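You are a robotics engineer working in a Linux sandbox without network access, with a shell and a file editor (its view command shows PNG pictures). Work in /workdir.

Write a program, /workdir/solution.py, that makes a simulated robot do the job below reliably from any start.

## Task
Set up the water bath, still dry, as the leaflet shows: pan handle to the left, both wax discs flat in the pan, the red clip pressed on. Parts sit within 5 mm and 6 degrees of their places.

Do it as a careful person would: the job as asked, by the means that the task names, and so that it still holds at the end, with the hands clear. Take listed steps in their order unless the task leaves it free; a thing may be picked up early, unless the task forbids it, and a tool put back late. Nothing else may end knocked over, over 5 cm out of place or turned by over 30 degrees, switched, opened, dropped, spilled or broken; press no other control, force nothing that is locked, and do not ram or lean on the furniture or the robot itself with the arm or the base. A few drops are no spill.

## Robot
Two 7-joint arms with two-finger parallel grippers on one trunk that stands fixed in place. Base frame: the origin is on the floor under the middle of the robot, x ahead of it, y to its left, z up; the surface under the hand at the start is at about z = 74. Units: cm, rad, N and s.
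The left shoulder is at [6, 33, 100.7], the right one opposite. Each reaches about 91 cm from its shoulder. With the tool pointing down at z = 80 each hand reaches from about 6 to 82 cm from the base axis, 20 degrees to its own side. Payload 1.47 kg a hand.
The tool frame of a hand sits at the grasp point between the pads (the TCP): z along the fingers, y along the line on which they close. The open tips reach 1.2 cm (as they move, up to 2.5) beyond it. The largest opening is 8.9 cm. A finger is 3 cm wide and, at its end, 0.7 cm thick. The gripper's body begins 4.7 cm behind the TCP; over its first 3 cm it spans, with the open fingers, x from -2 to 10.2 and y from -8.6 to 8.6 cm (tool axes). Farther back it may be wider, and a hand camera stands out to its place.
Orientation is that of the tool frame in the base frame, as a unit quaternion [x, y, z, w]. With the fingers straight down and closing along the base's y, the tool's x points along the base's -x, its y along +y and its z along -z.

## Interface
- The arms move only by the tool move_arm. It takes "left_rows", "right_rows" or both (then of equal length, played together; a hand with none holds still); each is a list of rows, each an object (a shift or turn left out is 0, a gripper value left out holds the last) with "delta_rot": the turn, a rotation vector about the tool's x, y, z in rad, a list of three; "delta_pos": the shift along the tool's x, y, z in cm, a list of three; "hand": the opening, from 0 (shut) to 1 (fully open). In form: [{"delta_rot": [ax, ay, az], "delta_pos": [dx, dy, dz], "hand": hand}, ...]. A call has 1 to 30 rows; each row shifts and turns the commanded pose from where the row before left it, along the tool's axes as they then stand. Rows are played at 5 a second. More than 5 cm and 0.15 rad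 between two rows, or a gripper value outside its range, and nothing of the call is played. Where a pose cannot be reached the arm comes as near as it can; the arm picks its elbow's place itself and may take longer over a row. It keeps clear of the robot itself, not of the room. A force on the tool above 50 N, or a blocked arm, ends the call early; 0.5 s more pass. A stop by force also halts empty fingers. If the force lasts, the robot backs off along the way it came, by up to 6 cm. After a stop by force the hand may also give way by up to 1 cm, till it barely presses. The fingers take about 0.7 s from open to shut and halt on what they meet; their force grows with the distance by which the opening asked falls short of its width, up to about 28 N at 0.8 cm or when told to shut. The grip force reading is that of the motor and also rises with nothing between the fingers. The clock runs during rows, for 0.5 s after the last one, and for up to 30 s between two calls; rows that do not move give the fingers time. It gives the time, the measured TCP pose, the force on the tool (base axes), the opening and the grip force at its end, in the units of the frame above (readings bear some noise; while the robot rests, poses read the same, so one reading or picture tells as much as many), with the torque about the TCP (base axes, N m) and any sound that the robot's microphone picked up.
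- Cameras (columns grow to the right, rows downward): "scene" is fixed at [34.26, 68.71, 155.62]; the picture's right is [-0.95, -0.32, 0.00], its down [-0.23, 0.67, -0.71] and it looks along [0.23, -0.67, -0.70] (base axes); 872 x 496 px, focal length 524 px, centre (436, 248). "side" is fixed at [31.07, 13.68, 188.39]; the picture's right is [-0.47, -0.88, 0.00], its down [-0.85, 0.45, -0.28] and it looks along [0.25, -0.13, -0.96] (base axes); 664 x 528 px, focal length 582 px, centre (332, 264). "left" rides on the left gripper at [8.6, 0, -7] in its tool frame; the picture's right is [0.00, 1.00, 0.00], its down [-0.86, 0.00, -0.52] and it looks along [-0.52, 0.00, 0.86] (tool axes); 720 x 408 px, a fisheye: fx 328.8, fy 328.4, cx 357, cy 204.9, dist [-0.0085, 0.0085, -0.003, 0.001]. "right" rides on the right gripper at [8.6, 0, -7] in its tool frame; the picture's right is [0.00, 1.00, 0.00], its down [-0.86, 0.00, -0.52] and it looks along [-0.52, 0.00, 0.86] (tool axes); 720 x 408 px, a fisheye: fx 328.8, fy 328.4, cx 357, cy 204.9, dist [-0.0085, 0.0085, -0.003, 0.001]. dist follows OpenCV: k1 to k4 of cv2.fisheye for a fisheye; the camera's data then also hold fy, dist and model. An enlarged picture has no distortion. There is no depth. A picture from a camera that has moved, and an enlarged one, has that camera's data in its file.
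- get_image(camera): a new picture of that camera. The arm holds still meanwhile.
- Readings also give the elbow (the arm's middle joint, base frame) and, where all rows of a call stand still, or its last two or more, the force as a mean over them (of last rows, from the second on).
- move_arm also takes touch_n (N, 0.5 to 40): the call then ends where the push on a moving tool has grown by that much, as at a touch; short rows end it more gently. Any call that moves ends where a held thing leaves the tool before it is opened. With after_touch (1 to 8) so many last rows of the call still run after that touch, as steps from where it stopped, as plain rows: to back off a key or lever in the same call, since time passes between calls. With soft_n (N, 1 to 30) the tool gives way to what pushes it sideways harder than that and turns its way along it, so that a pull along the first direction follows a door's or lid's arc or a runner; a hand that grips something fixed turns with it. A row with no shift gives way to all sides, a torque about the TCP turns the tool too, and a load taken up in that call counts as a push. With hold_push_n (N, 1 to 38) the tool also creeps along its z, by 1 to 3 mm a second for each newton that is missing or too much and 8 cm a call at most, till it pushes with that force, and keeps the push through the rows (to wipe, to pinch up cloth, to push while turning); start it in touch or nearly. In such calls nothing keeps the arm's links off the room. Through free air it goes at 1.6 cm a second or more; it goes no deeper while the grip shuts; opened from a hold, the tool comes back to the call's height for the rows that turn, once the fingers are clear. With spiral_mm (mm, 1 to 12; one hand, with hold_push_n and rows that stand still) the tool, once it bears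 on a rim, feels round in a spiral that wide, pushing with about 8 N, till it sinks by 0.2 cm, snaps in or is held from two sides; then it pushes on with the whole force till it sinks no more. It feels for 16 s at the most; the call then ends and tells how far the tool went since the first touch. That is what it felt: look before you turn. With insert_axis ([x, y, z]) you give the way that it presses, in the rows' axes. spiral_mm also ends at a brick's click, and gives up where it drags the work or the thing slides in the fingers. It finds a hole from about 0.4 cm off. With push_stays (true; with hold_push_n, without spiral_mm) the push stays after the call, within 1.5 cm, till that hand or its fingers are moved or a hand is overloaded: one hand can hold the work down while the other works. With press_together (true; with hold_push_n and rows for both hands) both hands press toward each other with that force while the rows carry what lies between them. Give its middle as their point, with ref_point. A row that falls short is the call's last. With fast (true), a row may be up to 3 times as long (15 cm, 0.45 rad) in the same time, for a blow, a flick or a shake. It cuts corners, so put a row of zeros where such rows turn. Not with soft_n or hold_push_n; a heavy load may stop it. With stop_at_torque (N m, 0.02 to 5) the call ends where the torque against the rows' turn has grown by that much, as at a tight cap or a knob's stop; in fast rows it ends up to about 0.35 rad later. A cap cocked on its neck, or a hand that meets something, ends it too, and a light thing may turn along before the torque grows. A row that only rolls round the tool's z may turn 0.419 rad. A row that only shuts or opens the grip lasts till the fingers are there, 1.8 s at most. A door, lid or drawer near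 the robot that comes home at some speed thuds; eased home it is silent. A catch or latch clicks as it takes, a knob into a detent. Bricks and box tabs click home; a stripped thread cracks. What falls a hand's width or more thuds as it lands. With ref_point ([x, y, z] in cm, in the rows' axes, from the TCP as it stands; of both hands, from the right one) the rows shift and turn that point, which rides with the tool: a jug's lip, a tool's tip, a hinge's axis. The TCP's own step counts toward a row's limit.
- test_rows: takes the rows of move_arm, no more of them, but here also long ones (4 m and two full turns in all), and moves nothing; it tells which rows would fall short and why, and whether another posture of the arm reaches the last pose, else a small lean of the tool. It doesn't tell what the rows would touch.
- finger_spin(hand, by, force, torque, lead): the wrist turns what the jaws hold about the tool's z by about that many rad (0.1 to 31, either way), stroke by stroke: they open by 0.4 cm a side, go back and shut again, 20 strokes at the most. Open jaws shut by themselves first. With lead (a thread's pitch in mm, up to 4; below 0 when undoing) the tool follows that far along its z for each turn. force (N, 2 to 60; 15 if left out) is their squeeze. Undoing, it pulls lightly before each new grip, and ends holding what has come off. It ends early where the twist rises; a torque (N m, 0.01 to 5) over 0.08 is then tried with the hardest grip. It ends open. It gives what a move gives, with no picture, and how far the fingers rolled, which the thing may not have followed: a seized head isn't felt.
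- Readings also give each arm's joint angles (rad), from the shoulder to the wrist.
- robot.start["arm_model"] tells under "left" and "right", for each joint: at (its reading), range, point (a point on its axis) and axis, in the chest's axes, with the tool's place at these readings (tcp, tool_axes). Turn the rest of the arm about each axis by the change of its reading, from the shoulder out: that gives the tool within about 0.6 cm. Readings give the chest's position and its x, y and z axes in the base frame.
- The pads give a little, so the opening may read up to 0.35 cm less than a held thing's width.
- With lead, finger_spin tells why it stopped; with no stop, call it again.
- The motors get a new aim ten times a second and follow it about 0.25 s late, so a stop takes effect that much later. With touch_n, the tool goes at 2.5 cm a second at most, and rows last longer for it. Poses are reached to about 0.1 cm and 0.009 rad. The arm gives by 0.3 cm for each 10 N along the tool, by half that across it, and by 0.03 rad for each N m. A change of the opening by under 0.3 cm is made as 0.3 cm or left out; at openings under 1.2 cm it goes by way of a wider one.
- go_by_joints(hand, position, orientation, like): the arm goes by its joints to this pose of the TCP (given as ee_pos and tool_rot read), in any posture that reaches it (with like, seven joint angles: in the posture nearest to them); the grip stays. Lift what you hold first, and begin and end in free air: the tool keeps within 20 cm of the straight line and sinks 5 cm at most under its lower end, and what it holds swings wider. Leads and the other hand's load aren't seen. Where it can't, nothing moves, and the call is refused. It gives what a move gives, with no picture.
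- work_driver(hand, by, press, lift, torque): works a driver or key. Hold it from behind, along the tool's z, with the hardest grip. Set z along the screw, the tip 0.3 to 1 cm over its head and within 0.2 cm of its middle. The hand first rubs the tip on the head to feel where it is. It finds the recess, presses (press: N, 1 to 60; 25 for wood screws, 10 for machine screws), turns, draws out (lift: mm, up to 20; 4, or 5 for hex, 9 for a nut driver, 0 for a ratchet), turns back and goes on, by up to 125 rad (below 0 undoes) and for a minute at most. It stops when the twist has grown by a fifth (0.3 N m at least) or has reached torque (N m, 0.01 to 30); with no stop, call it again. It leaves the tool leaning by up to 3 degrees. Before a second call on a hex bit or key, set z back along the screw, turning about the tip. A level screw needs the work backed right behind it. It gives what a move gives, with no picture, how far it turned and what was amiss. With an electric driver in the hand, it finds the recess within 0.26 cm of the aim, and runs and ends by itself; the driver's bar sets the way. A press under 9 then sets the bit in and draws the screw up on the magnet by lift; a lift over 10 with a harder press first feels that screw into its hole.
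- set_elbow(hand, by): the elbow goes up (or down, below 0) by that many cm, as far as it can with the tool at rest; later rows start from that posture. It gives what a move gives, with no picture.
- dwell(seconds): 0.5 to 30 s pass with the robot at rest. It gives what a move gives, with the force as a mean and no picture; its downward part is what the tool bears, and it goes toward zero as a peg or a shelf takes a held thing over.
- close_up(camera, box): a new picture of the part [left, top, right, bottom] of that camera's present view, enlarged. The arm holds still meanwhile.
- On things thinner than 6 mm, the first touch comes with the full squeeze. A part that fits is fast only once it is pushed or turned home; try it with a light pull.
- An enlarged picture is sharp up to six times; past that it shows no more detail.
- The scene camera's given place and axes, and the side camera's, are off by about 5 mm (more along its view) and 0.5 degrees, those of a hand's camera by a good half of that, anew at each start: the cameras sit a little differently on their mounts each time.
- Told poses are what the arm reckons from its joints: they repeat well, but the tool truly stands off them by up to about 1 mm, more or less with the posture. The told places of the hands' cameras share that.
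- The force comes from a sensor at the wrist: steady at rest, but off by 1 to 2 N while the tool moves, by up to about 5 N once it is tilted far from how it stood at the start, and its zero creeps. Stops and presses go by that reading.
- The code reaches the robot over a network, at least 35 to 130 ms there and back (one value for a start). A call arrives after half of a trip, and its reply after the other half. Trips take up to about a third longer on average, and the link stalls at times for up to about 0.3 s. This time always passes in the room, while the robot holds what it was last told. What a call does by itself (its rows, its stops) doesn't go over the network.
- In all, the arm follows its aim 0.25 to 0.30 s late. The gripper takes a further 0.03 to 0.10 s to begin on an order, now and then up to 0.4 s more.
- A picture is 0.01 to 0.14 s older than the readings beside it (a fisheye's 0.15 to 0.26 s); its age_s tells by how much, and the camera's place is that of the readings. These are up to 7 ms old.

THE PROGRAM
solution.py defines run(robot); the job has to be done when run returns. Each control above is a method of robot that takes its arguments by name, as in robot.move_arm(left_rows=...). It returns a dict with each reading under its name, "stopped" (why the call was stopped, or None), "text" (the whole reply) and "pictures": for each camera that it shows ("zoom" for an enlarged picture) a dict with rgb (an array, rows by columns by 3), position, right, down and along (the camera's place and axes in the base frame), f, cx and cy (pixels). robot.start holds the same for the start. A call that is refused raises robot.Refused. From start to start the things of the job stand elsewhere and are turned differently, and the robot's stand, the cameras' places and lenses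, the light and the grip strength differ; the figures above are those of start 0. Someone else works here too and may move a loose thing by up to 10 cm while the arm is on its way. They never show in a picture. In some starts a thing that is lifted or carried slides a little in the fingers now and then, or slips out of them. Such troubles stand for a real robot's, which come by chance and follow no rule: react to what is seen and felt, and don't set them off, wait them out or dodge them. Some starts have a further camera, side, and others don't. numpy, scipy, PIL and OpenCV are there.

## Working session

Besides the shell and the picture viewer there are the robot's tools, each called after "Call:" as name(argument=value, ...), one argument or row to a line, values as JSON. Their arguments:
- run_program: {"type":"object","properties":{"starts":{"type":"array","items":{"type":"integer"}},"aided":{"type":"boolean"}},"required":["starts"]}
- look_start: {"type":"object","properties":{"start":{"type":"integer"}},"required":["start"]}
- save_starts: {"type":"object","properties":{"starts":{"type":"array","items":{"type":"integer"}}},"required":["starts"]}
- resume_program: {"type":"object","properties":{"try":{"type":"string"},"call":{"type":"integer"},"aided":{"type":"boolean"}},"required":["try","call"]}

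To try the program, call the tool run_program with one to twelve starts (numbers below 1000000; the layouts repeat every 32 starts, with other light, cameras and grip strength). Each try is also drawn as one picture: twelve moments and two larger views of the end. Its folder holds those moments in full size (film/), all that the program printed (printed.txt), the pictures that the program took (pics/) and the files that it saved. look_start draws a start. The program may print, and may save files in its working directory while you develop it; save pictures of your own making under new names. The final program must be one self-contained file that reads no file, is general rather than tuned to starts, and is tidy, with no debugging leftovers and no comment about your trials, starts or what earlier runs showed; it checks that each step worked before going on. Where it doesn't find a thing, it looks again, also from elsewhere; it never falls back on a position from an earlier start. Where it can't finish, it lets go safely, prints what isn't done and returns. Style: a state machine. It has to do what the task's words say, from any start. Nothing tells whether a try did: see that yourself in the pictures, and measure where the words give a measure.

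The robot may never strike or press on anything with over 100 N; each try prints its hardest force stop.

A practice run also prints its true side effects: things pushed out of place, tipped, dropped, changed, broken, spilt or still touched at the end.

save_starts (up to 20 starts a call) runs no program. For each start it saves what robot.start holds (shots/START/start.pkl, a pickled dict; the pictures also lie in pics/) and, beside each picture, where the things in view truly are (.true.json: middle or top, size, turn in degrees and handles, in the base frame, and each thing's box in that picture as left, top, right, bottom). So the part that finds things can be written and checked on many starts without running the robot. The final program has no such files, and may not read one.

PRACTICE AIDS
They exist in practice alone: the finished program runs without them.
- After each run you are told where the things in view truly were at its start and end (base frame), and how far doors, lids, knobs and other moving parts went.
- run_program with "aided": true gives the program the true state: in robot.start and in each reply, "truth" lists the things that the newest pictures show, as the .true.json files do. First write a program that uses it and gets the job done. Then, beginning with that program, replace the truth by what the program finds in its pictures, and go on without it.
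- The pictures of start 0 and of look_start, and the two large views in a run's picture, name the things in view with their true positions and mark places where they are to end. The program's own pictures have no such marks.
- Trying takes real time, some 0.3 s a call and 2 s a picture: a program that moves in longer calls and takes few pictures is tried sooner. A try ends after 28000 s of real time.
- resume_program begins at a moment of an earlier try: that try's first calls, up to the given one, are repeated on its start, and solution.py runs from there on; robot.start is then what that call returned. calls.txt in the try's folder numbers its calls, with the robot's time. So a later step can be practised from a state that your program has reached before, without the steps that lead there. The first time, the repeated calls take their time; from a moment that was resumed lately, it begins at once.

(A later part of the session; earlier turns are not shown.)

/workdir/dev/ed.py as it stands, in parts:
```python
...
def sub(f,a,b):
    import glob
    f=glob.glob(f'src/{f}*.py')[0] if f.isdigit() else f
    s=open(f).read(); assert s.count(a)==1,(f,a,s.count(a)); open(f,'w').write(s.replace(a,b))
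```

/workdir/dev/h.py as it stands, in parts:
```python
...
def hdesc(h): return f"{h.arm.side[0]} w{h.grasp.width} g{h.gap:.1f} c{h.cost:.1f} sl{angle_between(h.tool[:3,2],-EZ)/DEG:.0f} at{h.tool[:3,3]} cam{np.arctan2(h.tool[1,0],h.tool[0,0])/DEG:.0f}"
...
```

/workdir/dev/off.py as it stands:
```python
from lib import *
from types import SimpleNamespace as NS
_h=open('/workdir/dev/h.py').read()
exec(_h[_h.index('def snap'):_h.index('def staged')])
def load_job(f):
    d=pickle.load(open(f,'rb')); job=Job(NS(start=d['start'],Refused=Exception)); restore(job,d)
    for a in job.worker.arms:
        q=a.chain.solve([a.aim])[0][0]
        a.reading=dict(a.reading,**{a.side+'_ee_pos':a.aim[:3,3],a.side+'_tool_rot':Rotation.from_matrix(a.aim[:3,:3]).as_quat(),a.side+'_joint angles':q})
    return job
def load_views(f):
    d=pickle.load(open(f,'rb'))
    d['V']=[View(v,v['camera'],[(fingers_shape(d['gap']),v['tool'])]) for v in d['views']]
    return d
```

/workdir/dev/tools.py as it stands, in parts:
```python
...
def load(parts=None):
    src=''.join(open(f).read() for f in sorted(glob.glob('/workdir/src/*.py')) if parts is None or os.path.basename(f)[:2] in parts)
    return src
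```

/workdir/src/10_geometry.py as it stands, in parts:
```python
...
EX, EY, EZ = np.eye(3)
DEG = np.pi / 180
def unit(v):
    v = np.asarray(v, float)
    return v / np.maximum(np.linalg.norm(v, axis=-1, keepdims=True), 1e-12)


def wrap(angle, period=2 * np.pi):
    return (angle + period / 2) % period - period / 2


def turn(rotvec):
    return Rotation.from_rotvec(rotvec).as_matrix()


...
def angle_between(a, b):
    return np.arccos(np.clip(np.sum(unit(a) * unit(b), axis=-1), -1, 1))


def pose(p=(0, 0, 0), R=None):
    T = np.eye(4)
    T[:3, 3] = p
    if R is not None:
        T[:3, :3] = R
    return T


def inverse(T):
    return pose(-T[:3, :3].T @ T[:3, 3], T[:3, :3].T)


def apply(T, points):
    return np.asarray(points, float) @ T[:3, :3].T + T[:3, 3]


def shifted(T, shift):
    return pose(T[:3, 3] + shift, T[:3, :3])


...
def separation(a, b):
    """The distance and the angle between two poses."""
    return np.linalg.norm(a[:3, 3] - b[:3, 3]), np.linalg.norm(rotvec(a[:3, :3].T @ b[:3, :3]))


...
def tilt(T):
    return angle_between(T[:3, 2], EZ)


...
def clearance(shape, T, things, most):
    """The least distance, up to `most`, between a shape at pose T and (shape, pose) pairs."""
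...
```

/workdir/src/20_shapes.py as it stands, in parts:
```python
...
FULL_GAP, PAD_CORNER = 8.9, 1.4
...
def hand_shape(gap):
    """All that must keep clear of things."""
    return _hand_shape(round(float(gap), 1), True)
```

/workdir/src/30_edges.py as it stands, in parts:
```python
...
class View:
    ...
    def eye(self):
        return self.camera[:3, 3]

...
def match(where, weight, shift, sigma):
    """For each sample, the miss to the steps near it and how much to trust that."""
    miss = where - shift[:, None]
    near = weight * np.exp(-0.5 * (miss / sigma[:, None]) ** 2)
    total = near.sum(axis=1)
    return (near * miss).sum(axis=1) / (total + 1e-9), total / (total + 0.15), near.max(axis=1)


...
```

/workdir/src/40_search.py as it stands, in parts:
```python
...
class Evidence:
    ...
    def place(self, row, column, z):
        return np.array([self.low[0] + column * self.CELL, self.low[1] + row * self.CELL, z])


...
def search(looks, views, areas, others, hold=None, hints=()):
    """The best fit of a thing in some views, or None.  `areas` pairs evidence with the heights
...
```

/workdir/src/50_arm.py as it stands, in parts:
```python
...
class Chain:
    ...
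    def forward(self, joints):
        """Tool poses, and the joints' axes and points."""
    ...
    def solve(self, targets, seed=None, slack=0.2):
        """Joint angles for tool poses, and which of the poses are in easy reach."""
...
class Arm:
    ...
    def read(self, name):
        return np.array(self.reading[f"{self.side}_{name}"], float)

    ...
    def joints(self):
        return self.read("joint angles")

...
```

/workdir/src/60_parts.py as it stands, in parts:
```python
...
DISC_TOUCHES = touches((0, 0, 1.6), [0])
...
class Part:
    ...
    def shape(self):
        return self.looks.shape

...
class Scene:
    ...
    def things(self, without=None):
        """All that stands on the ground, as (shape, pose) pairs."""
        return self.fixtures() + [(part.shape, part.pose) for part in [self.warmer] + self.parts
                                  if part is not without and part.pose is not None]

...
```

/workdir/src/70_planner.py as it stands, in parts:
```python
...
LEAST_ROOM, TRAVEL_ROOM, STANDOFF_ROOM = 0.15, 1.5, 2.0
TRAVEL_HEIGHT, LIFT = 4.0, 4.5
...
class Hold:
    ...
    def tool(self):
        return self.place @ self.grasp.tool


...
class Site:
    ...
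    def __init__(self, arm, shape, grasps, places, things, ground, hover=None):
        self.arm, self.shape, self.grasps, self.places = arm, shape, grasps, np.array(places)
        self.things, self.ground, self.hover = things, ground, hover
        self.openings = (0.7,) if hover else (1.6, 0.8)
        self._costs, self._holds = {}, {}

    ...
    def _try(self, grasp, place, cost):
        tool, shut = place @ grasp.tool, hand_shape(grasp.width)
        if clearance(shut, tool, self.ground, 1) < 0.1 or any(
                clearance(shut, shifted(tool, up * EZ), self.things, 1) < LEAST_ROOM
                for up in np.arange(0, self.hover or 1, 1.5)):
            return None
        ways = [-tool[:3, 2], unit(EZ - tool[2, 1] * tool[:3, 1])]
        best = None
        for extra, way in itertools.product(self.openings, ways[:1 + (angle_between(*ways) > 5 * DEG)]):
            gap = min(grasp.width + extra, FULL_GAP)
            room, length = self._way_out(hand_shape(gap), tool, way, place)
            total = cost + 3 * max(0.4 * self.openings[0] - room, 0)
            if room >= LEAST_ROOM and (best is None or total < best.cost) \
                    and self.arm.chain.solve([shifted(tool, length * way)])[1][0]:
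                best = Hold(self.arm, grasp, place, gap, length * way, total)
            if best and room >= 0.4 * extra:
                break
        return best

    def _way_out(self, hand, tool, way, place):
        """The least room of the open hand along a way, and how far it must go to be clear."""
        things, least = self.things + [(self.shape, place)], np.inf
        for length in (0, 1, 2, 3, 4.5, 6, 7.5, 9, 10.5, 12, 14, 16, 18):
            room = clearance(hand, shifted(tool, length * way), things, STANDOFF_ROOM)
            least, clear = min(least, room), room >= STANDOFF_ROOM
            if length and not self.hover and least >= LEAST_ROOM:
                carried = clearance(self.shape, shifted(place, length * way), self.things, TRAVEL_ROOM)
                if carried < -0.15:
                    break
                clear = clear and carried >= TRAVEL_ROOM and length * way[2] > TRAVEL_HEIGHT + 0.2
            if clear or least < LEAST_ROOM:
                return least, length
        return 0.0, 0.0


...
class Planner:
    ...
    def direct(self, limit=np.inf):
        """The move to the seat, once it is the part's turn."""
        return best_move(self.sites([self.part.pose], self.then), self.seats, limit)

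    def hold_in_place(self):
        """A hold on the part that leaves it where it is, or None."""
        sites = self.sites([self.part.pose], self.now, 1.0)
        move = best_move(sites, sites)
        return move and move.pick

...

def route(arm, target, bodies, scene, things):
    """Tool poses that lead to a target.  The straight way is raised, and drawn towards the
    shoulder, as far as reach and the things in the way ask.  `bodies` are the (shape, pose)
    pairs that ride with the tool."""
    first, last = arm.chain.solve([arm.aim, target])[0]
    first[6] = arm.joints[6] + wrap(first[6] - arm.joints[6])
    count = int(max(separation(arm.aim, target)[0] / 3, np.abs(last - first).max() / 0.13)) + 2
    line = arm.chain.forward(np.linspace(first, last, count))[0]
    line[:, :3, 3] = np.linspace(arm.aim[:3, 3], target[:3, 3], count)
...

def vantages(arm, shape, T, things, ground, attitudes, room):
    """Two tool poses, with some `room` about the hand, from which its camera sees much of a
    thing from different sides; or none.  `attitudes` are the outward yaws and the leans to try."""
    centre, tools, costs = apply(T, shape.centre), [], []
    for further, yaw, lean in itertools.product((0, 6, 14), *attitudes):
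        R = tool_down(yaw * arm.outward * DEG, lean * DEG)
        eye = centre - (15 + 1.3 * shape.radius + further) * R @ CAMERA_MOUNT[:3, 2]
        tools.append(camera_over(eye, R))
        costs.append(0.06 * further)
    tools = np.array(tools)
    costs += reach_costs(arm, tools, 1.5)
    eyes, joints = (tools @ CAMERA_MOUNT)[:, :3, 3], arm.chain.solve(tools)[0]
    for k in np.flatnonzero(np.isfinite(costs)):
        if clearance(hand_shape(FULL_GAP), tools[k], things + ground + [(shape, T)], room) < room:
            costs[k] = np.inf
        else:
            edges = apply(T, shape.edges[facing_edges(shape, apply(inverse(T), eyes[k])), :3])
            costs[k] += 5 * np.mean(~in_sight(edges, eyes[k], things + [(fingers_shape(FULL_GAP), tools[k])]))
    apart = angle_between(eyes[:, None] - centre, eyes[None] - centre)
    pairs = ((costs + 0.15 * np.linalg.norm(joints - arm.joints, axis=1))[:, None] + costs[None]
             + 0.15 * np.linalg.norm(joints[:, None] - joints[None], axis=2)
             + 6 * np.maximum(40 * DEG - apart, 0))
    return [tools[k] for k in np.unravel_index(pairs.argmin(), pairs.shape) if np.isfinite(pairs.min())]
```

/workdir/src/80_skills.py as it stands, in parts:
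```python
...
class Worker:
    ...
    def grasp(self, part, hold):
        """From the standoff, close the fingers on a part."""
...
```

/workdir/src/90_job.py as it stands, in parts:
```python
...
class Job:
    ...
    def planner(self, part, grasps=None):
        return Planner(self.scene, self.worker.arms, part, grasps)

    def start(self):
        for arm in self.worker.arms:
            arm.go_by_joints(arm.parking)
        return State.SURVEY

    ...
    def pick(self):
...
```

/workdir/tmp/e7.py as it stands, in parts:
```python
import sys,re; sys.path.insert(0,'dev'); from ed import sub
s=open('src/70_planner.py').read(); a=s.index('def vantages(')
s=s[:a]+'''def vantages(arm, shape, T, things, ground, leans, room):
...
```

```bash
cd /workdir && cat > dev/clipstat.py <<'E'
import sys,glob,re,numpy as np
for pat in sys.argv[1:]:
  for f in sorted(glob.glob(f'/workdir/runs/{pat}*/dev.txt'),key=lambda f:int(re.search(r'start(\d+)',f)[1])):
    L=open(f).read().split('\n'); J={l.split()[0]:l.split() for l in open(f.replace('dev.txt','joints.txt')) if l[0]!=' '}
    plan=w=''
    for i,l in enumerate(L):
        if l.startswith('  plan'): plan=l.split('->')[1]; w=''
        m=re.match(r'  #\d+ watch (\w+) .* d \[([^\]]*)\] spread \S+ ?(.*)',l)
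        if m: w+=f" {m[1][:4]}{np.array(m[2].split(),float)[:3]}"+m[3].replace('array','').replace('.','').replace(' ','')
        if re.match(r'#\d+ .* PLACE (clip|therm)',l):
            n=[]
            for k in L[i+1:]:
                if k.startswith('#'): break
                if 'touch' in k: n.append(k.split()[0][1:])
            P=np.array([J[k][2:5] for k in n],float) if n else np.zeros((1,3))
            print(f.split('/')[-2],l.split()[-1][:4],re.sub(r' at\[.*\]| g\S+| c\d\S+','',plan),w,'touches',len(n),(P[-1]-P[0]).round(2))
E
python3 dev/clipstat.py 038 039 | sort -k2,2 -s | cut -c1-230
```

```text
038_start6 clip  r w2.36 sl30 cam89  clip[-0.1  -0.03 -0.06][([68,32,106]),([58,26,110])] pan[ 0.02 -0.09 -0.02] touches 3 [ 0.06 -0.09 -1.47]
039_start10 clip  r w2.36 sl20 cam-90  clip[ 0.09 -0.11  0.12][([69,21,106]),([52,18,106])] pan[0.02 0.06 0.03] touches 4 [-0.13 -0.01 -1.39]
039_start11 clip  r w2.36 sl10 cam89  clip[-0.09 -0.04  0.08][([63,28,109]),([50,22,114])] pan[-0.05  0.05  0.09] touches 5 [-0.01 -0.1  -1.47]
039_start12 clip  r w2.36 sl0 cam-90  clip[ 0.02 -0.21  0.15][([63,24,108]),([49,20,108])] pan[-0.   -0.04  0.08] touches 1 [0. 0. 0.]
039_start13 clip  r w3.28 sl30 cam-1  clip[0.07 0.02 0.13][([60,22,109]),([60,22,109])] pan[-0.06  0.03  0.07] touches 6 [-0.14 -0.14 -1.44]
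039_start14 clip  r w2.36 sl10 cam-90  clip[ 0.05 -0.09  0.09][([69,20,105]),([58,20,105])] pan[ 0.01  0.11 -0.04] touches 6 [ 0.02 -0.05 -1.48]
039_start15 clip  r w3.28 sl10 cam-0  clip[-0.13  0.05  0.1 ][([56,15,114]),([38,4,108])] pan[-0.1   0.03  0.17] touches 2 [ 0.09 -0.06 -1.46]
039_start17 clip  r w2.36 sl20 cam89  clip[ 0.02  0.13 -0.06][([63,34,109]),([57,26,120])] pan[-0.02  0.02  0.05] touches 1 [0. 0. 0.]
039_start20 clip  l w2.36 sl10 cam90  clip[ 0.06  0.46 -0.05][([63,-20,108]),([63,-17,114])] pan[0.04 0.03 0.13] touches 21 [-0.19 -0.03 -0.02]
039_start20 clip  l w2.36 sl0 cam91  clip[ 0.03 -0.05  0.13][([63,-20,108]),([49,-16,108])] pan[ 0.01 -0.04  0.2 ] touches 1 [0. 0. 0.]
039_start10 ther  r w3.78 sl55 cam-76  ther[0.09 0.15 0.22][([63,18,112]),([45,18,110])] clip[ 0.02 -0.04  0.08] touches 0 [0. 0. 0.]
039_start11 ther  l w3.78 sl55 cam75  ther[ 0.01 -0.21  0.14][([63,-25,111]),([54,-16,120])] clip[ 0.1  -0.02  0.02] ther[-0.01 -0.02 -0.  ][([63,-20,108]),([55,-15,112])] clip[-0.02  0.02  0.04] touches 1 [0. 0. 0.]
039_start12 ther  r w3.78 sl55 cam-75  ther[0.02 0.05 0.1 ][([63,20,110]),([48,11,115])] clip[ 0.01 -0.16 -0.01] touches 1 [0. 0. 0.]
039_start13 ther  r w3.78 sl55 cam-92  ther[-0.04  0.22  0.04][([68,14,108]),([53,11,115])] clip[-0.06 -0.1  -0.05] ther[ 0.03 -0.05  0.01][([68,14,108]),([53,10,115])] clip[-0.    0.02  0.04] touches 1 [0. 0. 0.]
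039_start14 ther  r w3.78 sl55 cam-74  ther[0.   0.23 0.07][([63,25,110]),([55,15,112])] clip[ 0.04 -0.   -0.02] ther[ 0.06 -0.06  0.04][([64,19,108]),([55,15,112])] clip[0.   0.01 0.01] touches 1 [0. 0. 0.]
039_start15 ther  l w3.78 sl65 cam74  ther[ 0.06  0.   -0.08][([62,-35,111]),([53,-26,120])] clip[0.2  0.3  0.01] touches 1 [0. 0. 0.]
039_start17 ther  r w3.78 sl55 cam-75  ther[ 0.    0.1  -0.02][([63,31,111]),([53,22,120])] clip[ 0.02 -0.33 -0.01] ther[-0.03  0.04  0.05][([63,25,108]),([53,21,120])] clip[ 0.   -0.02 -0.02] touches 1 [0. 0. 0.]
039_start20 ther  l w3.78 sl55 cam76  ther[ 0.03 -0.16  0.15][([63,-15,110]),([51,-12,110])] clip[0.04 0.05 0.05] ther[-0.    0.05 -0.03][([63,-9,108]),([54,-7,108])] clip[ 0.    0.04 -0.01] touches 1 [0. 0. 0.]
```

```bash
cd /workdir && cp -r src tmp/src_bak4 && cat > tmp/a.py <<'E'
import sys; sys.path.insert(0,'/workdir/dev')
from off import *
job=load_job('runs/039_start13/s332_NUDGE.pkl'); sc=job.scene
h=job.planner(sc.discs[1],DISC_TOUCHES).hold_in_place(); print(hdesc(h),h.standoff)
arm=h.arm; arm.aim=arm.parking; arm.reading['right_joint angles']=arm.chain.solve([arm.parking])[0][0]
T=shifted(h.tool,h.standoff); print(arm.chain.solve([T,h.tool]))
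for up in np.arange(0,12,1.5): print(up,arm.chain.solve([shifted(T,up*EZ)])[1], clearance(hand_shape(0),shifted(T,up*EZ),sc.things(),3))
try: print(len(route(arm,T,[(hand_shape(0),np.eye(4))],sc,sc.things())))
except Trouble as e: print(e)
job=load_job('runs/039_start19/s319_SURVEY.pkl'); sc=job.scene; arm=job.worker.arm
print(arm.aim[:3,3],sc.pan.pose[:3,3],[ (p.name,round(clearance(hand_shape(0),arm.aim,[(p.shape,p.pose)],3),2)) for p in sc.parts])
E
python3 tmp/a.py
```

```text
r w0 g0.7 c1.0 sl0 at[68.06  -1.899 89.6  ] cam-60 [0. 0. 2.]
(array([[ 0.465,  0.942,  0.   ,  0.78 , -0.   ,  1.421,  1.511],
       [ 0.465,  0.935,  0.   ,  0.848, -0.   ,  1.359,  1.511]]), array([ True,  True]))
0.0 [ True] 2.1922700975106406
1.5 [False] 2.3573523197370863
3.0 [False] 2.5275433377334506
4.5 [False] 2.6217146544801424
6.0 [False] 2.8581073902601255
7.5 [False] 3
9.0 [False] 3
10.5 [False] 3
the right hand finds no free way
[ 53.76 -22.64  91.94] [ 57.952 -24.025  83.818] [('pot', 3), ('trivet', 3), ('collar', 3), ('pan', np.float64(-0.09)), ('lower wax disc', 3), ('upper wax disc', 3), ('clip', 3), ('thermometer', 3)]
```

```bash
cd /workdir && cat > tmp/a.py <<'E'
import sys,glob; sys.path.insert(0,'/workdir/dev')
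from off import *
job=load_job('runs/039_start13/s332_NUDGE.pkl'); c=job.worker.arms[1].chain
print(np.array(job.worker.arms[1].robot.start['arm_model']['right']['range']))
for j4 in np.arange(0,1.3,.1):
    t,a,p=c.forward(np.array([[0,0.9,0,j4,0,1.4,0]])); print(round(j4,1),round(np.linalg.norm(p[0,5]-p[0,1]),2),end=' | ')
rows=[]
for f in glob.glob('runs/0[23]*/joints.txt'):
    L=open(f).read().split('\n')
    for a,b in zip(L,L[1:]):
        w=a.split()
        if len(w)>15 and w[0]!='miss' and float(w[12])<0.85: rows.append((float(w[12]),f.split('/')[1],w[0],w[2:5],w[9:16],b.strip()[:60] if 'miss' in b else ''))
for r in sorted(rows)[:25]: print(r)
E
python3 tmp/a.py
```

```text
[[-3.054  3.054]
 [-2.025  2.059]
 [-3.054  3.054]
 [-0.052  3.159]
 [-3.054  3.054]
 [-1.658  3.107]
 [-3.054  3.054]]
0.0 63.6 | 0.1 64.16 | 0.2 64.56 | 0.3 64.8 | 0.4 64.88 | 0.5 64.8 | 0.6 64.56 | 0.7 64.16 | 0.8 63.59 | 0.9 62.88 | 1.0 62.0 | 1.1 60.97 | 1.2 59.79 | (0.581, '024_start5', '421', ['63.05', '-1.81', '101.48'], ['0.494', '0.894', '0.173', '0.581', '-0.138', '1.679', '-0.963'], '')
(0.6, '022_start5', '427', ['63.09', '-1.83', '101.44'], ['0.49', '0.883', '0.175', '0.6', '-0.138', '1.667', '-0.963'], '')
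(0.791, '036_start1', '217', ['49.61', '-19.0', '96.11'], ['0.717', '0.881', '0.37', '0.791', '-0.29', '1.511', '-1.375'], 'miss [ 0.05 -0.02  0.  ] [0. 0. 0.]')
(0.801, '039_start13', '318', ['67.91', '-1.76', '96.67'], ['0.571', '0.869', '-0.19', '0.801', '0.227', '1.365', '2.512'], 'miss [ 0.02 -0.01 -0.02] [ 0.13  0.11 -0.22]')
(0.803, '039_start13', '323', ['67.86', '-1.8', '96.68'], ['0.569', '0.867', '-0.188', '0.803', '0.232', '1.367', '2.519'], 'miss [ 0.   -0.04 -0.01] [-0.29  0.23  0.36]')
(0.81, '039_start19', '140', ['64.75', '10.14', '83.37'], ['0.227', '1.051', '0.244', '0.81', '-0.093', '1.592', '-2.742'], 'miss [-0.04 -0.03  0.01] [0. 0. 0.]')
(0.815, '036_start6', '200', ['54.41', '-12.28', '95.47'], ['0.508', '0.881', '0.353', '0.815', '-0.021', '1.541', '-1.841'], 'miss [-0.02 -0.02 -0.09] [-0.01 -0.   -0.11]')
(0.815, '038_start6', '200', ['54.39', '-12.28', '95.47'], ['0.508', '0.881', '0.353', '0.815', '-0.021', '1.541', '-1.841'], 'miss [-0.03 -0.01 -0.1 ] [0. 0. 0.]')
(0.817, '038_start6', '448', ['67.87', '8.26', '99.93'], ['0.244', '0.908', '0.483', '0.817', '0.093', '1.201', '-1.073'], 'miss [-0.03  0.02 -0.05] [-0.1   0.1  -0.06]')
(0.845, '036_start4', '501', ['76.57', '8.8', '91.26'], ['-0.185', '1.148', '0.67', '0.845', '0.368', '1.161', '-1.613'], 'miss [-0.01  0.09  0.09] [-0.18 -0.18  0.  ]')
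(0.845, '038_start6', '424', ['67.77', '8.37', '98.79'], ['0.099', '0.998', '0.852', '0.845', '-0.244', '1.187', '-0.956'], 'miss [0.   0.08 0.17] [ 0.48  0.03 -0.07]')
(0.848, '038_start6', '438', ['67.84', '8.27', '98.64'], ['0.241', '0.909', '0.482', '0.848', '0.089', '1.176', '-1.089'], 'miss [-0.02 -0.02 -0.01] [-0.07  0.01  0.12]')
```

```bash
cd /workdir && ls shots shots/0 shots/0/pics; python3 - <<'E'
import json,glob,numpy as np
for s in range(0,32):
    T={}
    for f in glob.glob(f'shots/{s}/pics/*.true.json')+glob.glob(f'shots/{s}/*.true.json'):
        j=json.load(open(f))
        for t in (j if isinstance(j,list) else j.get('things',[])): T.setdefault(t['name'],t)
    if s==0 and T: print({k:{a:b for a,b in v.items() if a!='box'} for k,v in T.items()})
    if T: print(s,{k.split()[-1]:(v.get('centre') or v.get('middle') or v.get('top')) for k,v in T.items() if any(w in k for w in('clip','thermo','warmer'))})
E
```

```text
shots:
0
1
10
11
2
3
4
5
6
7
8
9

shots/0:
pics
start.pkl

shots/0/pics:
000_left.json
000_left.png
000_left.true.json
000_right.json
000_right.png
000_right.true.json
000_scene.json
000_scene.png
000_scene.true.json
000_side.json
000_side.png
000_side.true.json
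{'enamel pot': {'name': 'enamel pot', 'centre': [67.9, 28.0, 78.3], 'size': [14.5, 17.6, 6.0], 'yaw': 167.0, 'tilt': 0, 'foot_top_z': [75.3, 81.3]}, 'trivet': {'name': 'trivet', 'centre': [50.5, 28.6, 76.1], 'size': [10.4, 11.6, 1.6], 'yaw': 93.0, 'tilt': 0, 'foot_top_z': [75.3, 76.9]}, 'steam collar': {'name': 'steam collar', 'centre': [71.1, -41.2, 76.7], 'size': [15.2, 15.2, 2.9], 'yaw': -77.0, 'tilt': 0, 'foot_top_z': [75.3, 78.2]}, 'melting pan': {'name': 'melting pan', 'centre': [53.5, -40.2, 80.4], 'size': [19.3, 9.0, 10.2], 'yaw': -83.0, 'tilt': 0, 'foot_top_z': [75.3, 85.5], 'handles': [[52.9, -35.1, 83.1]]}, 'wax disc': {'name': 'wax disc', 'centre': [49.2, 10.5, 76.1], 'size': [5.2, 5.2, 1.6], 'yaw': -114.0, 'tilt': 0, 'foot_top_z': [75.3, 76.9]}, 'dial thermometer': {'name': 'dial thermometer', 'centre': [54.1, -20.8, 77.2], 'size': [3.8, 3.8, 8.8], 'yaw': 48.0, 'tilt': 90, 'foot_top_z': [75.3, 79.1]}, 'thermometer clip': {'name': 'thermometer clip', 'centre': [62.6, -22.7, 76.4], 'size': [3.3, 2.4, 2.2], 'yaw': -18.0, 'tilt': 0, 'foot_top_z': [75.3, 77.5]}, 'wax warmer': {'name': 'wax warmer', 'centre': [62.4, -7.0, 78.2], 'size': [15.0, 16.2, 5.8], 'yaw': -90.0, 'tilt': 0, 'foot_top_z': [75.3, 81.1]}, 'yellow work board': {'name': 'yellow work board', 'centre': [62.0, -7.0, 76.9], 'size': [76.0, 32.0, 5.8], 'yaw': -90.0, 'tilt': 0, 'foot_top_z': [74.0, 79.8]}}
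0 {'thermometer': [54.1, -20.8, 77.2], 'clip': [62.6, -22.7, 76.4], 'warmer': [62.4, -7.0, 78.2]}
1 {'thermometer': [74.0, 17.9, 77.2], 'clip': [74.7, -9.8, 76.4], 'warmer': [62.4, 8.0, 78.2]}
2 {'thermometer': [74.5, 27.0, 77.2], 'clip': [65.2, -5.2, 76.4], 'warmer': [67.4, 8.0, 78.2]}
3 {'thermometer': [48.8, 0.2, 77.2], 'clip': [54.8, -7.9, 76.4], 'warmer': [62.4, 3.0, 78.2]}
4 {'thermometer': [76.9, -1.3, 77.2], 'clip': [60.4, -11.2, 76.4], 'warmer': [62.4, 3.0, 78.2]}
5 {'thermometer': [63.5, 16.6, 77.2], 'clip': [54.8, -9.2, 76.4], 'warmer': [62.4, 3.0, 78.2]}
6 {'thermometer': [70.6, 1.0, 77.2], 'clip': [62.8, 0.1, 76.4]}
7 {'thermometer': [54.5, 13.3, 77.2], 'clip': [62.0, -14.5, 76.4], 'warmer': [62.4, -2.0, 78.2]}
8 {'thermometer': [49.6, -7.7, 77.2], 'clip': [77.4, -9.0, 76.4], 'warmer': [62.4, 3.0, 78.2]}
9 {'thermometer': [48.7, -2.5, 77.2], 'clip': [64.5, -10.6, 76.9], 'warmer': [62.4, 3.0, 78.2]}
10 {'thermometer': [51.4, -9.7, 77.2], 'clip': [61.3, -8.9, 76.4], 'warmer': [62.4, 3.0, 78.2]}
11 {'thermometer': [74.8, -2.0, 77.2], 'clip': [64.6, -9.1, 76.4], 'warmer': [62.4, 3.0, 78.2]}
```

```bash
cd /workdir && python3 - <<'E'
import sys,glob,re; sys.path.insert(0,'/workdir/dev')
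from off import *
seen={}
for d in sorted(glob.glob('runs/03[0-9]_start*')):
    s=int(d.split('start')[1]); f=sorted(glob.glob(d+'/s0[0-4]*_CHOOSE.pkl'))
    if f: seen[s]=f[0]
for s in sorted(seen):
    d=pickle.load(open(seen[s],'rb')); P=[p for p,_ in d['parts']]; W=inverse(P[0])
    print(s,'W',P[0][:2,3].round(0),' '.join(f"{n}{(W@p)[:3,3].round(1)}t{tilt(p)/DEG:.0f}".replace('  ',' ') for n,p in zip('pot tri col pan lo up clip th'.split(),P[1:]) if p is not None and n in('pan','lo','up','clip','th')))
E
```

```text
0 W [63. -7.] pan[38. -8.9 -0.1]t0 lo[-17.4 -0.8 -0.1]t0 up[-17.5 -13.8 -0.1]t0 clip[15.7 -0.4 -0.1]t0 th[16. -6.6 1.8]t91
1 W [63.  8.] pan[ 30. -10.6  0. ]t0 lo[-16.8 -7.4  0. ]t0 up[-14.4 -0.1  0. ]t0 clip[17.8 11.6 0. ]t0 th[-6.7 10.3 2. ]t91
2 W [68.  8.] pan[29.9 -8.2 0.1]t0 lo[ -1.8 -16.6  0.1]t0 up[-14.8 -8.  0.1]t0 clip[13.2 -2.8 0.1]t0 th[-17.  9.1  2.1]t90
3 W [63.  3.] pan[27.2 -9.  0.1]t0 lo[-13.6 -10.7  0.1]t0 up[-13.6  9.1  0.1]t0 clip[11.1 -8.3 0.1]t0 th[ 2.9 -11.  1.9]t91
4 W [63.  3.] pan[ 30.1 -10.7 -0. ]t0 lo[-13.6  2.7 -0. ]t0 up[-17.1 -16.7 -0. ]t31 clip[14.3 -2.8 -0. ]t0 th[ 1.4 14.6 1.9]t91
6 W [68. 13.] pan[ 28.9 -11.5  0.1]t0 lo[ -6.3 -14.1  0.1]t0 up[-12.5  6.4  0.1]t0 clip[12.7 -5.2 0.1]t0 th[10.4 -0.2 2. ]t91
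7 W [63. -2.] pan[ 35.1 -12.8  0.1]t0 lo[-14.4  0.  0.1]t0 up[ -8.3 -17.4  0.1]t24 clip[12.6 -1.  0.1]t0 th[-14.8 -11.6  2. ]t91
8 W [63.  3.] pan[ 30. -10.5  0. ]t0 lo[-12.9  5.8  0. ]t0 up[-15.1 -6.7  0. ]t0 clip[11.9 14.4 0. ]t0 th[ 9.8 -10.4  2. ]t91
9 W [63.  3.] pan[ 16.7 -12.7  0.1]t0 lo[-15.  -0.6  0.1]t0 up[-16.5  9.6  0.1]t0 clip[13.5 1.6 0.6]t0 th[ 3.8 -11.6  2. ]t92
10 W [63.  3.] pan[37.8 -8.9 0.7]t33 lo[-15.1  4.2  0.1]t0 up[-15.1 -11.4  0.1]t0 clip[11.9 -1.8 0.1]t0 th[ 15.7 -10.4  2. ]t92
11 W [63.  3.] pan[39.3 -8.5 -0. ]t0 lo[ -5.3 -14.3 -0. ]t0 up[-14.5 -0.1 -0. ]t0 clip[12.1 1.6 -0. ]t0 th[2.5 9.8 1.9]t91
12 W [63. -2.] pan[32.8 -8.8 0.1]t0 lo[-14.5  0.1  0.1]t0 up[-11.5 -11.4  0.1]t0 clip[14. -2.1 0.1]t0 th[14.7 13.2 1.9]t92
13 W [68. -2.] pan[ 31.1 -12.3  0.1]t0 lo[-14.4 -9.6  0.1]t0 up[-14.7 10.7  0.1]t0 clip[11.1 -3.9 0.1]t0 th[14.5 4.4 1.9]t89
14 W [63.  3.] pan[ 30. -10.5  0. ]t0 lo[-14.5  0.  0. ]t0 up[-15.3 -17.5 -0.4]t25 clip[12.9 -1.6 0. ]t0 th[14.6 -9.3 1.8]t91
15 W [63. -7.] pan[24.8 -8.9 0.1]t0 lo[-14.6  7.4  0.1]t0 up[-14.  -1.5  0.1]t0 clip[10.3 12.8 0.1]t0 th[ 4.6 -11.2  1.9]t89
16 W [63.  3.] pan[ 28.3 -10.3 -0. ]t0 lo[-16.7 -9.4 -0. ]t0 up[-15.9  4.3 -0. ]t0 clip[12.6 -2.7 -0. ]t0 th[ 8.9 10.9 1.8]t85
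17 W [63.  8.] pan[37.8 -9.4 0.9]t38 lo[-11.7 -15.3  0. ]t0 up[-15.  2.7  0. ]t0 clip[11.5 4.2 0. ]t0 th[13. -6.2 2. ]t91
18 W [63. -7.] pan[ 30. -10.5 -0.1]t0 lo[-14.7  9.9 -0.1]t0 up[-18.2 -9.9 -0.1]t0 clip[11.4 -8.4 -0.1]t0 th[-2.1 13.  1.9]t91
19 W [68. -2.] pan[26.2 -8.4 0.1]t0 lo[-12.7 -13.7  0.1]t0 up[-14.5 -0.  0.1]t0 clip[11.7 6.3 0.1]t0 th[-11.7 10.4  2. ]t91
20 W [63. 13.] pan[ 24.8 -10.5  0. ]t0 lo[-14.4 -9.5  0. ]t0 up[-12.5  9.9  0. ]t0 clip[14.1 -1.8 0. ]t0 th[ 6.3 14.  2. ]t90
```

```bash
cd /workdir && cat dev/ed.py && cat > tmp/e1.py <<'E'
import sys; sys.path.insert(0,'dev')
from ed import sub
# ---- planner: sunk parts, second opening, leaning routes
sub('70','''        self.openings = (0.7,) if hover else (1.6, 0.8)
''','''        self.openings = (0.7, 1.6) if hover else (1.6, 0.8)
''')
sub('70','''        ways = [-tool[:3, 2], unit(EZ - tool[2, 1] * tool[:3, 1])]
        best = None
        for extra, way in itertools.product(self.openings, ways[:1 + (angle_between(*ways) > 5 * DEG)]):
            gap = min(grasp.width + extra, FULL_GAP)
            room, length = self._way_out(hand_shape(gap), tool, way, place)
            total = cost + 3 * max(0.4 * self.openings[0] - room, 0)
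''','''        sunk = 0.0 if self.hover else clearance(self.shape, place, self.things, 0)
        ways = [-tool[:3, 2], unit(EZ - tool[2, 1] * tool[:3, 1])]
        if sunk < -0.3 and tilt(place) < 15 * DEG:
            ways = [place[:3, 2]]
        elif angle_between(*ways) < 5 * DEG:
            ways.pop()
        best = None
        for extra, way in itertools.product(self.openings, ways):
            gap = min(grasp.width + extra, FULL_GAP)
            room, length = self._way_out(hand_shape(gap), tool, way, place, sunk)
            total = cost + 3 * max(0.4 * self.openings[0] - room, 0) + 0.2 * (extra > self.openings[0])
''')
sub('70','''    def _way_out(self, hand, tool, way, place):
        """The least room of the open hand along a way, and how far it must go to be clear."""
''','''    def _way_out(self, hand, tool, way, place, sunk):
        """The least room of the open hand along a way, and how far it must go to be clear.  A part
        that is taken along may be as much `sunk` into its stand as it is at first."""
''')
sub('70','if carried < -0.15:','if carried < sunk - 0.2:')
old=open('src/70_planner.py').read()
a=old.index('def route('); b=old.index('def vantages(')
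new='''class NoWay(Trouble):
    """A hand cannot be taken to where it is wanted."""


def route(arm, target, bodies, scene, things):
    """Tool poses that lead to a target.  The straight way is raised and drawn towards the shoulder,
    as far as reach and the things in the way ask; if that won't do, the tool is also leant.
    `bodies` are the (shape, pose) pairs that ride with the tool."""
    first, last = arm.chain.solve([arm.aim, target])[0]
    first[6] = arm.joints[6] + wrap(first[6] - arm.joints[6])
    count = int(max(separation(arm.aim, target)[0] / 3, np.abs(last - first).max() / 0.13)) + 2
    line = arm.chain.forward(np.linspace(first, last, count))[0]
    line[:, :3, 3] = np.linspace(arm.aim[:3, 3], target[:3, 3], count)
    line[0], line[-1] = arm.aim, target
    inward = unit((arm.chain.points[0] - line[count // 2, :3, 3]) * [1, 1, 0])
    grid = np.tile(line[:, None, None], (1, 16, 5, 1, 1))
    grid[..., :3, 3] += 1.5 * np.arange(16)[:, None, None] * EZ + 2.5 * np.arange(5)[:, None] * inward
    seeds = np.tile(np.linspace(first, last, count)[:, None, None], (1, 16, 5, 1))
    reached = np.zeros(grid.shape[:3], bool)
    reached[[0, -1], 0, 0] = True
    for _ in range(6):
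        reached[~reached] = arm.chain.solve(grid[~reached], seeds[~reached])[1]
        path = shortest_path(grid, reached, bodies, things, scene.board_level + TRAVEL_HEIGHT)
        if path or reached.all():
            break
        grid[~reached, :3, :3] = turn(5 * DEG * np.cross(EZ, inward)) @ grid[~reached, :3, :3]
    if not path:
        raise NoWay(f"the {arm.side} hand finds no free way")
    return path


def shortest_path(grid, reached, bodies, things, floor):
    """The poses from the first to the last of a grid's lowest line, or None.  Where there is
    little room, or under the `floor`, the path only goes straight up or down."""
    start, goal = (0, 0, 0), (len(grid) - 1, 0, 0)

    @lru_cache(maxsize=None)
    def room(node):
        return min(clearance(shape, grid[node] @ T, things, TRAVEL_ROOM) for shape, T in bodies)

    def roomy(node):
        lowest = min(apply(grid[node] @ T, shape.outline)[:, 2].min() for shape, T in bodies)
        return lowest > floor and room(node) >= TRAVEL_ROOM

    def length(a, b):
        return np.linalg.norm(np.subtract(a, b) * [3, 1.5, 3.5])

    queue, done = [(0.0, 0.0, [start])], set()
    while queue:
        _, cost, path = heapq.heappop(queue)
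        node = path[-1]
        sideways = len(path) > 1 and node[::2] != path[-2][::2]
        if node in done or (sideways and not roomy(node)) \\
                or room(node) < min(LEAST_ROOM, room(start) - 0.1, room(goal) - 0.1):
            continue
        if node == goal:
            return [grid[step] for step in path[1:]]
        done.add(node)
        steps = itertools.product((0, 1), (-1, 0, 1), (-1, 0, 1)) if roomy(node) else ((0, -1, 0), (0, 1, 0))
        for step in steps:
            ahead = tuple(int(k) for k in np.add(node, step))
            if min(ahead) >= 0 and np.all(np.less(ahead, reached.shape)) and reached[ahead] and ahead not in done:
                further = cost + length(node, ahead)
                heapq.heappush(queue, (further + 1.2 * length(ahead, goal), further, path + [ahead]))
    return None


'''
open('src/70_planner.py','w').write(old[:a]+new+old[b:])
E
python3 tmp/e1.py && cat > tmp/a.py <<'E'
import sys; sys.path.insert(0,'/workdir/dev')
from off import *
job=load_job('runs/039_start13/s332_NUDGE.pkl'); sc=job.scene
h=job.planner(sc.discs[1],DISC_TOUCHES).hold_in_place(); print(hdesc(h),h.standoff)
arm=h.arm; arm.aim=arm.parking; arm.reading['right_joint angles']=arm.chain.solve([arm.parking])[0][0]
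T=shifted(h.tool,h.standoff); t=time.time()
P=route(arm,T,[(hand_shape(0),np.eye(4))],sc,sc.things()); print(time.time()-t)
for p in P[-9:]: print(p[:3,3],round(angle_between(p[:3,2],-EZ)/DEG))
job=load_job('runs/039_start9/s428_PLAN.pkl'); sc=job.scene
m=job.planner(sc.clip).direct(); print(hdesc(m.pick),m.pick.standoff,hdesc(m.put))
E
python3 tmp/a.py
```

```text
import os
os.chdir('/workdir')
def sub(f,a,b):
    import glob
    f=glob.glob(f'src/{f}*.py')[0] if f.isdigit() else f
    s=open(f).read(); assert s.count(a)==1,(f,a,s.count(a)); open(f,'w').write(s.replace(a,b))
r w0 g0.7 c1.0 sl0 at[68.06  -1.899 89.6  ] cam-60 [0. 0. 2.]
0.5833470821380615
[ 64.71  -15.26   96.989] 0
[ 65.38  -12.588  97.411] 0
[66.05  -9.916 97.833] 0
[66.72  -7.243 98.255] 0
[67.39  -4.571 98.678] 5
[68.06  -1.899 96.1  ] 5
[68.06  -1.899 94.6  ] 5
[68.06  -1.899 93.1  ] 5
[68.06  -1.899 91.6  ] 0
r w2.36 g4.0 c0.0 sl7 at[ 64.427 -11.067  79.292] cam-90 [0.024 0.198 4.496] r w2.36 g3.1 c0.0 sl10 at[62.995 -1.311 95.121] cam-90
```

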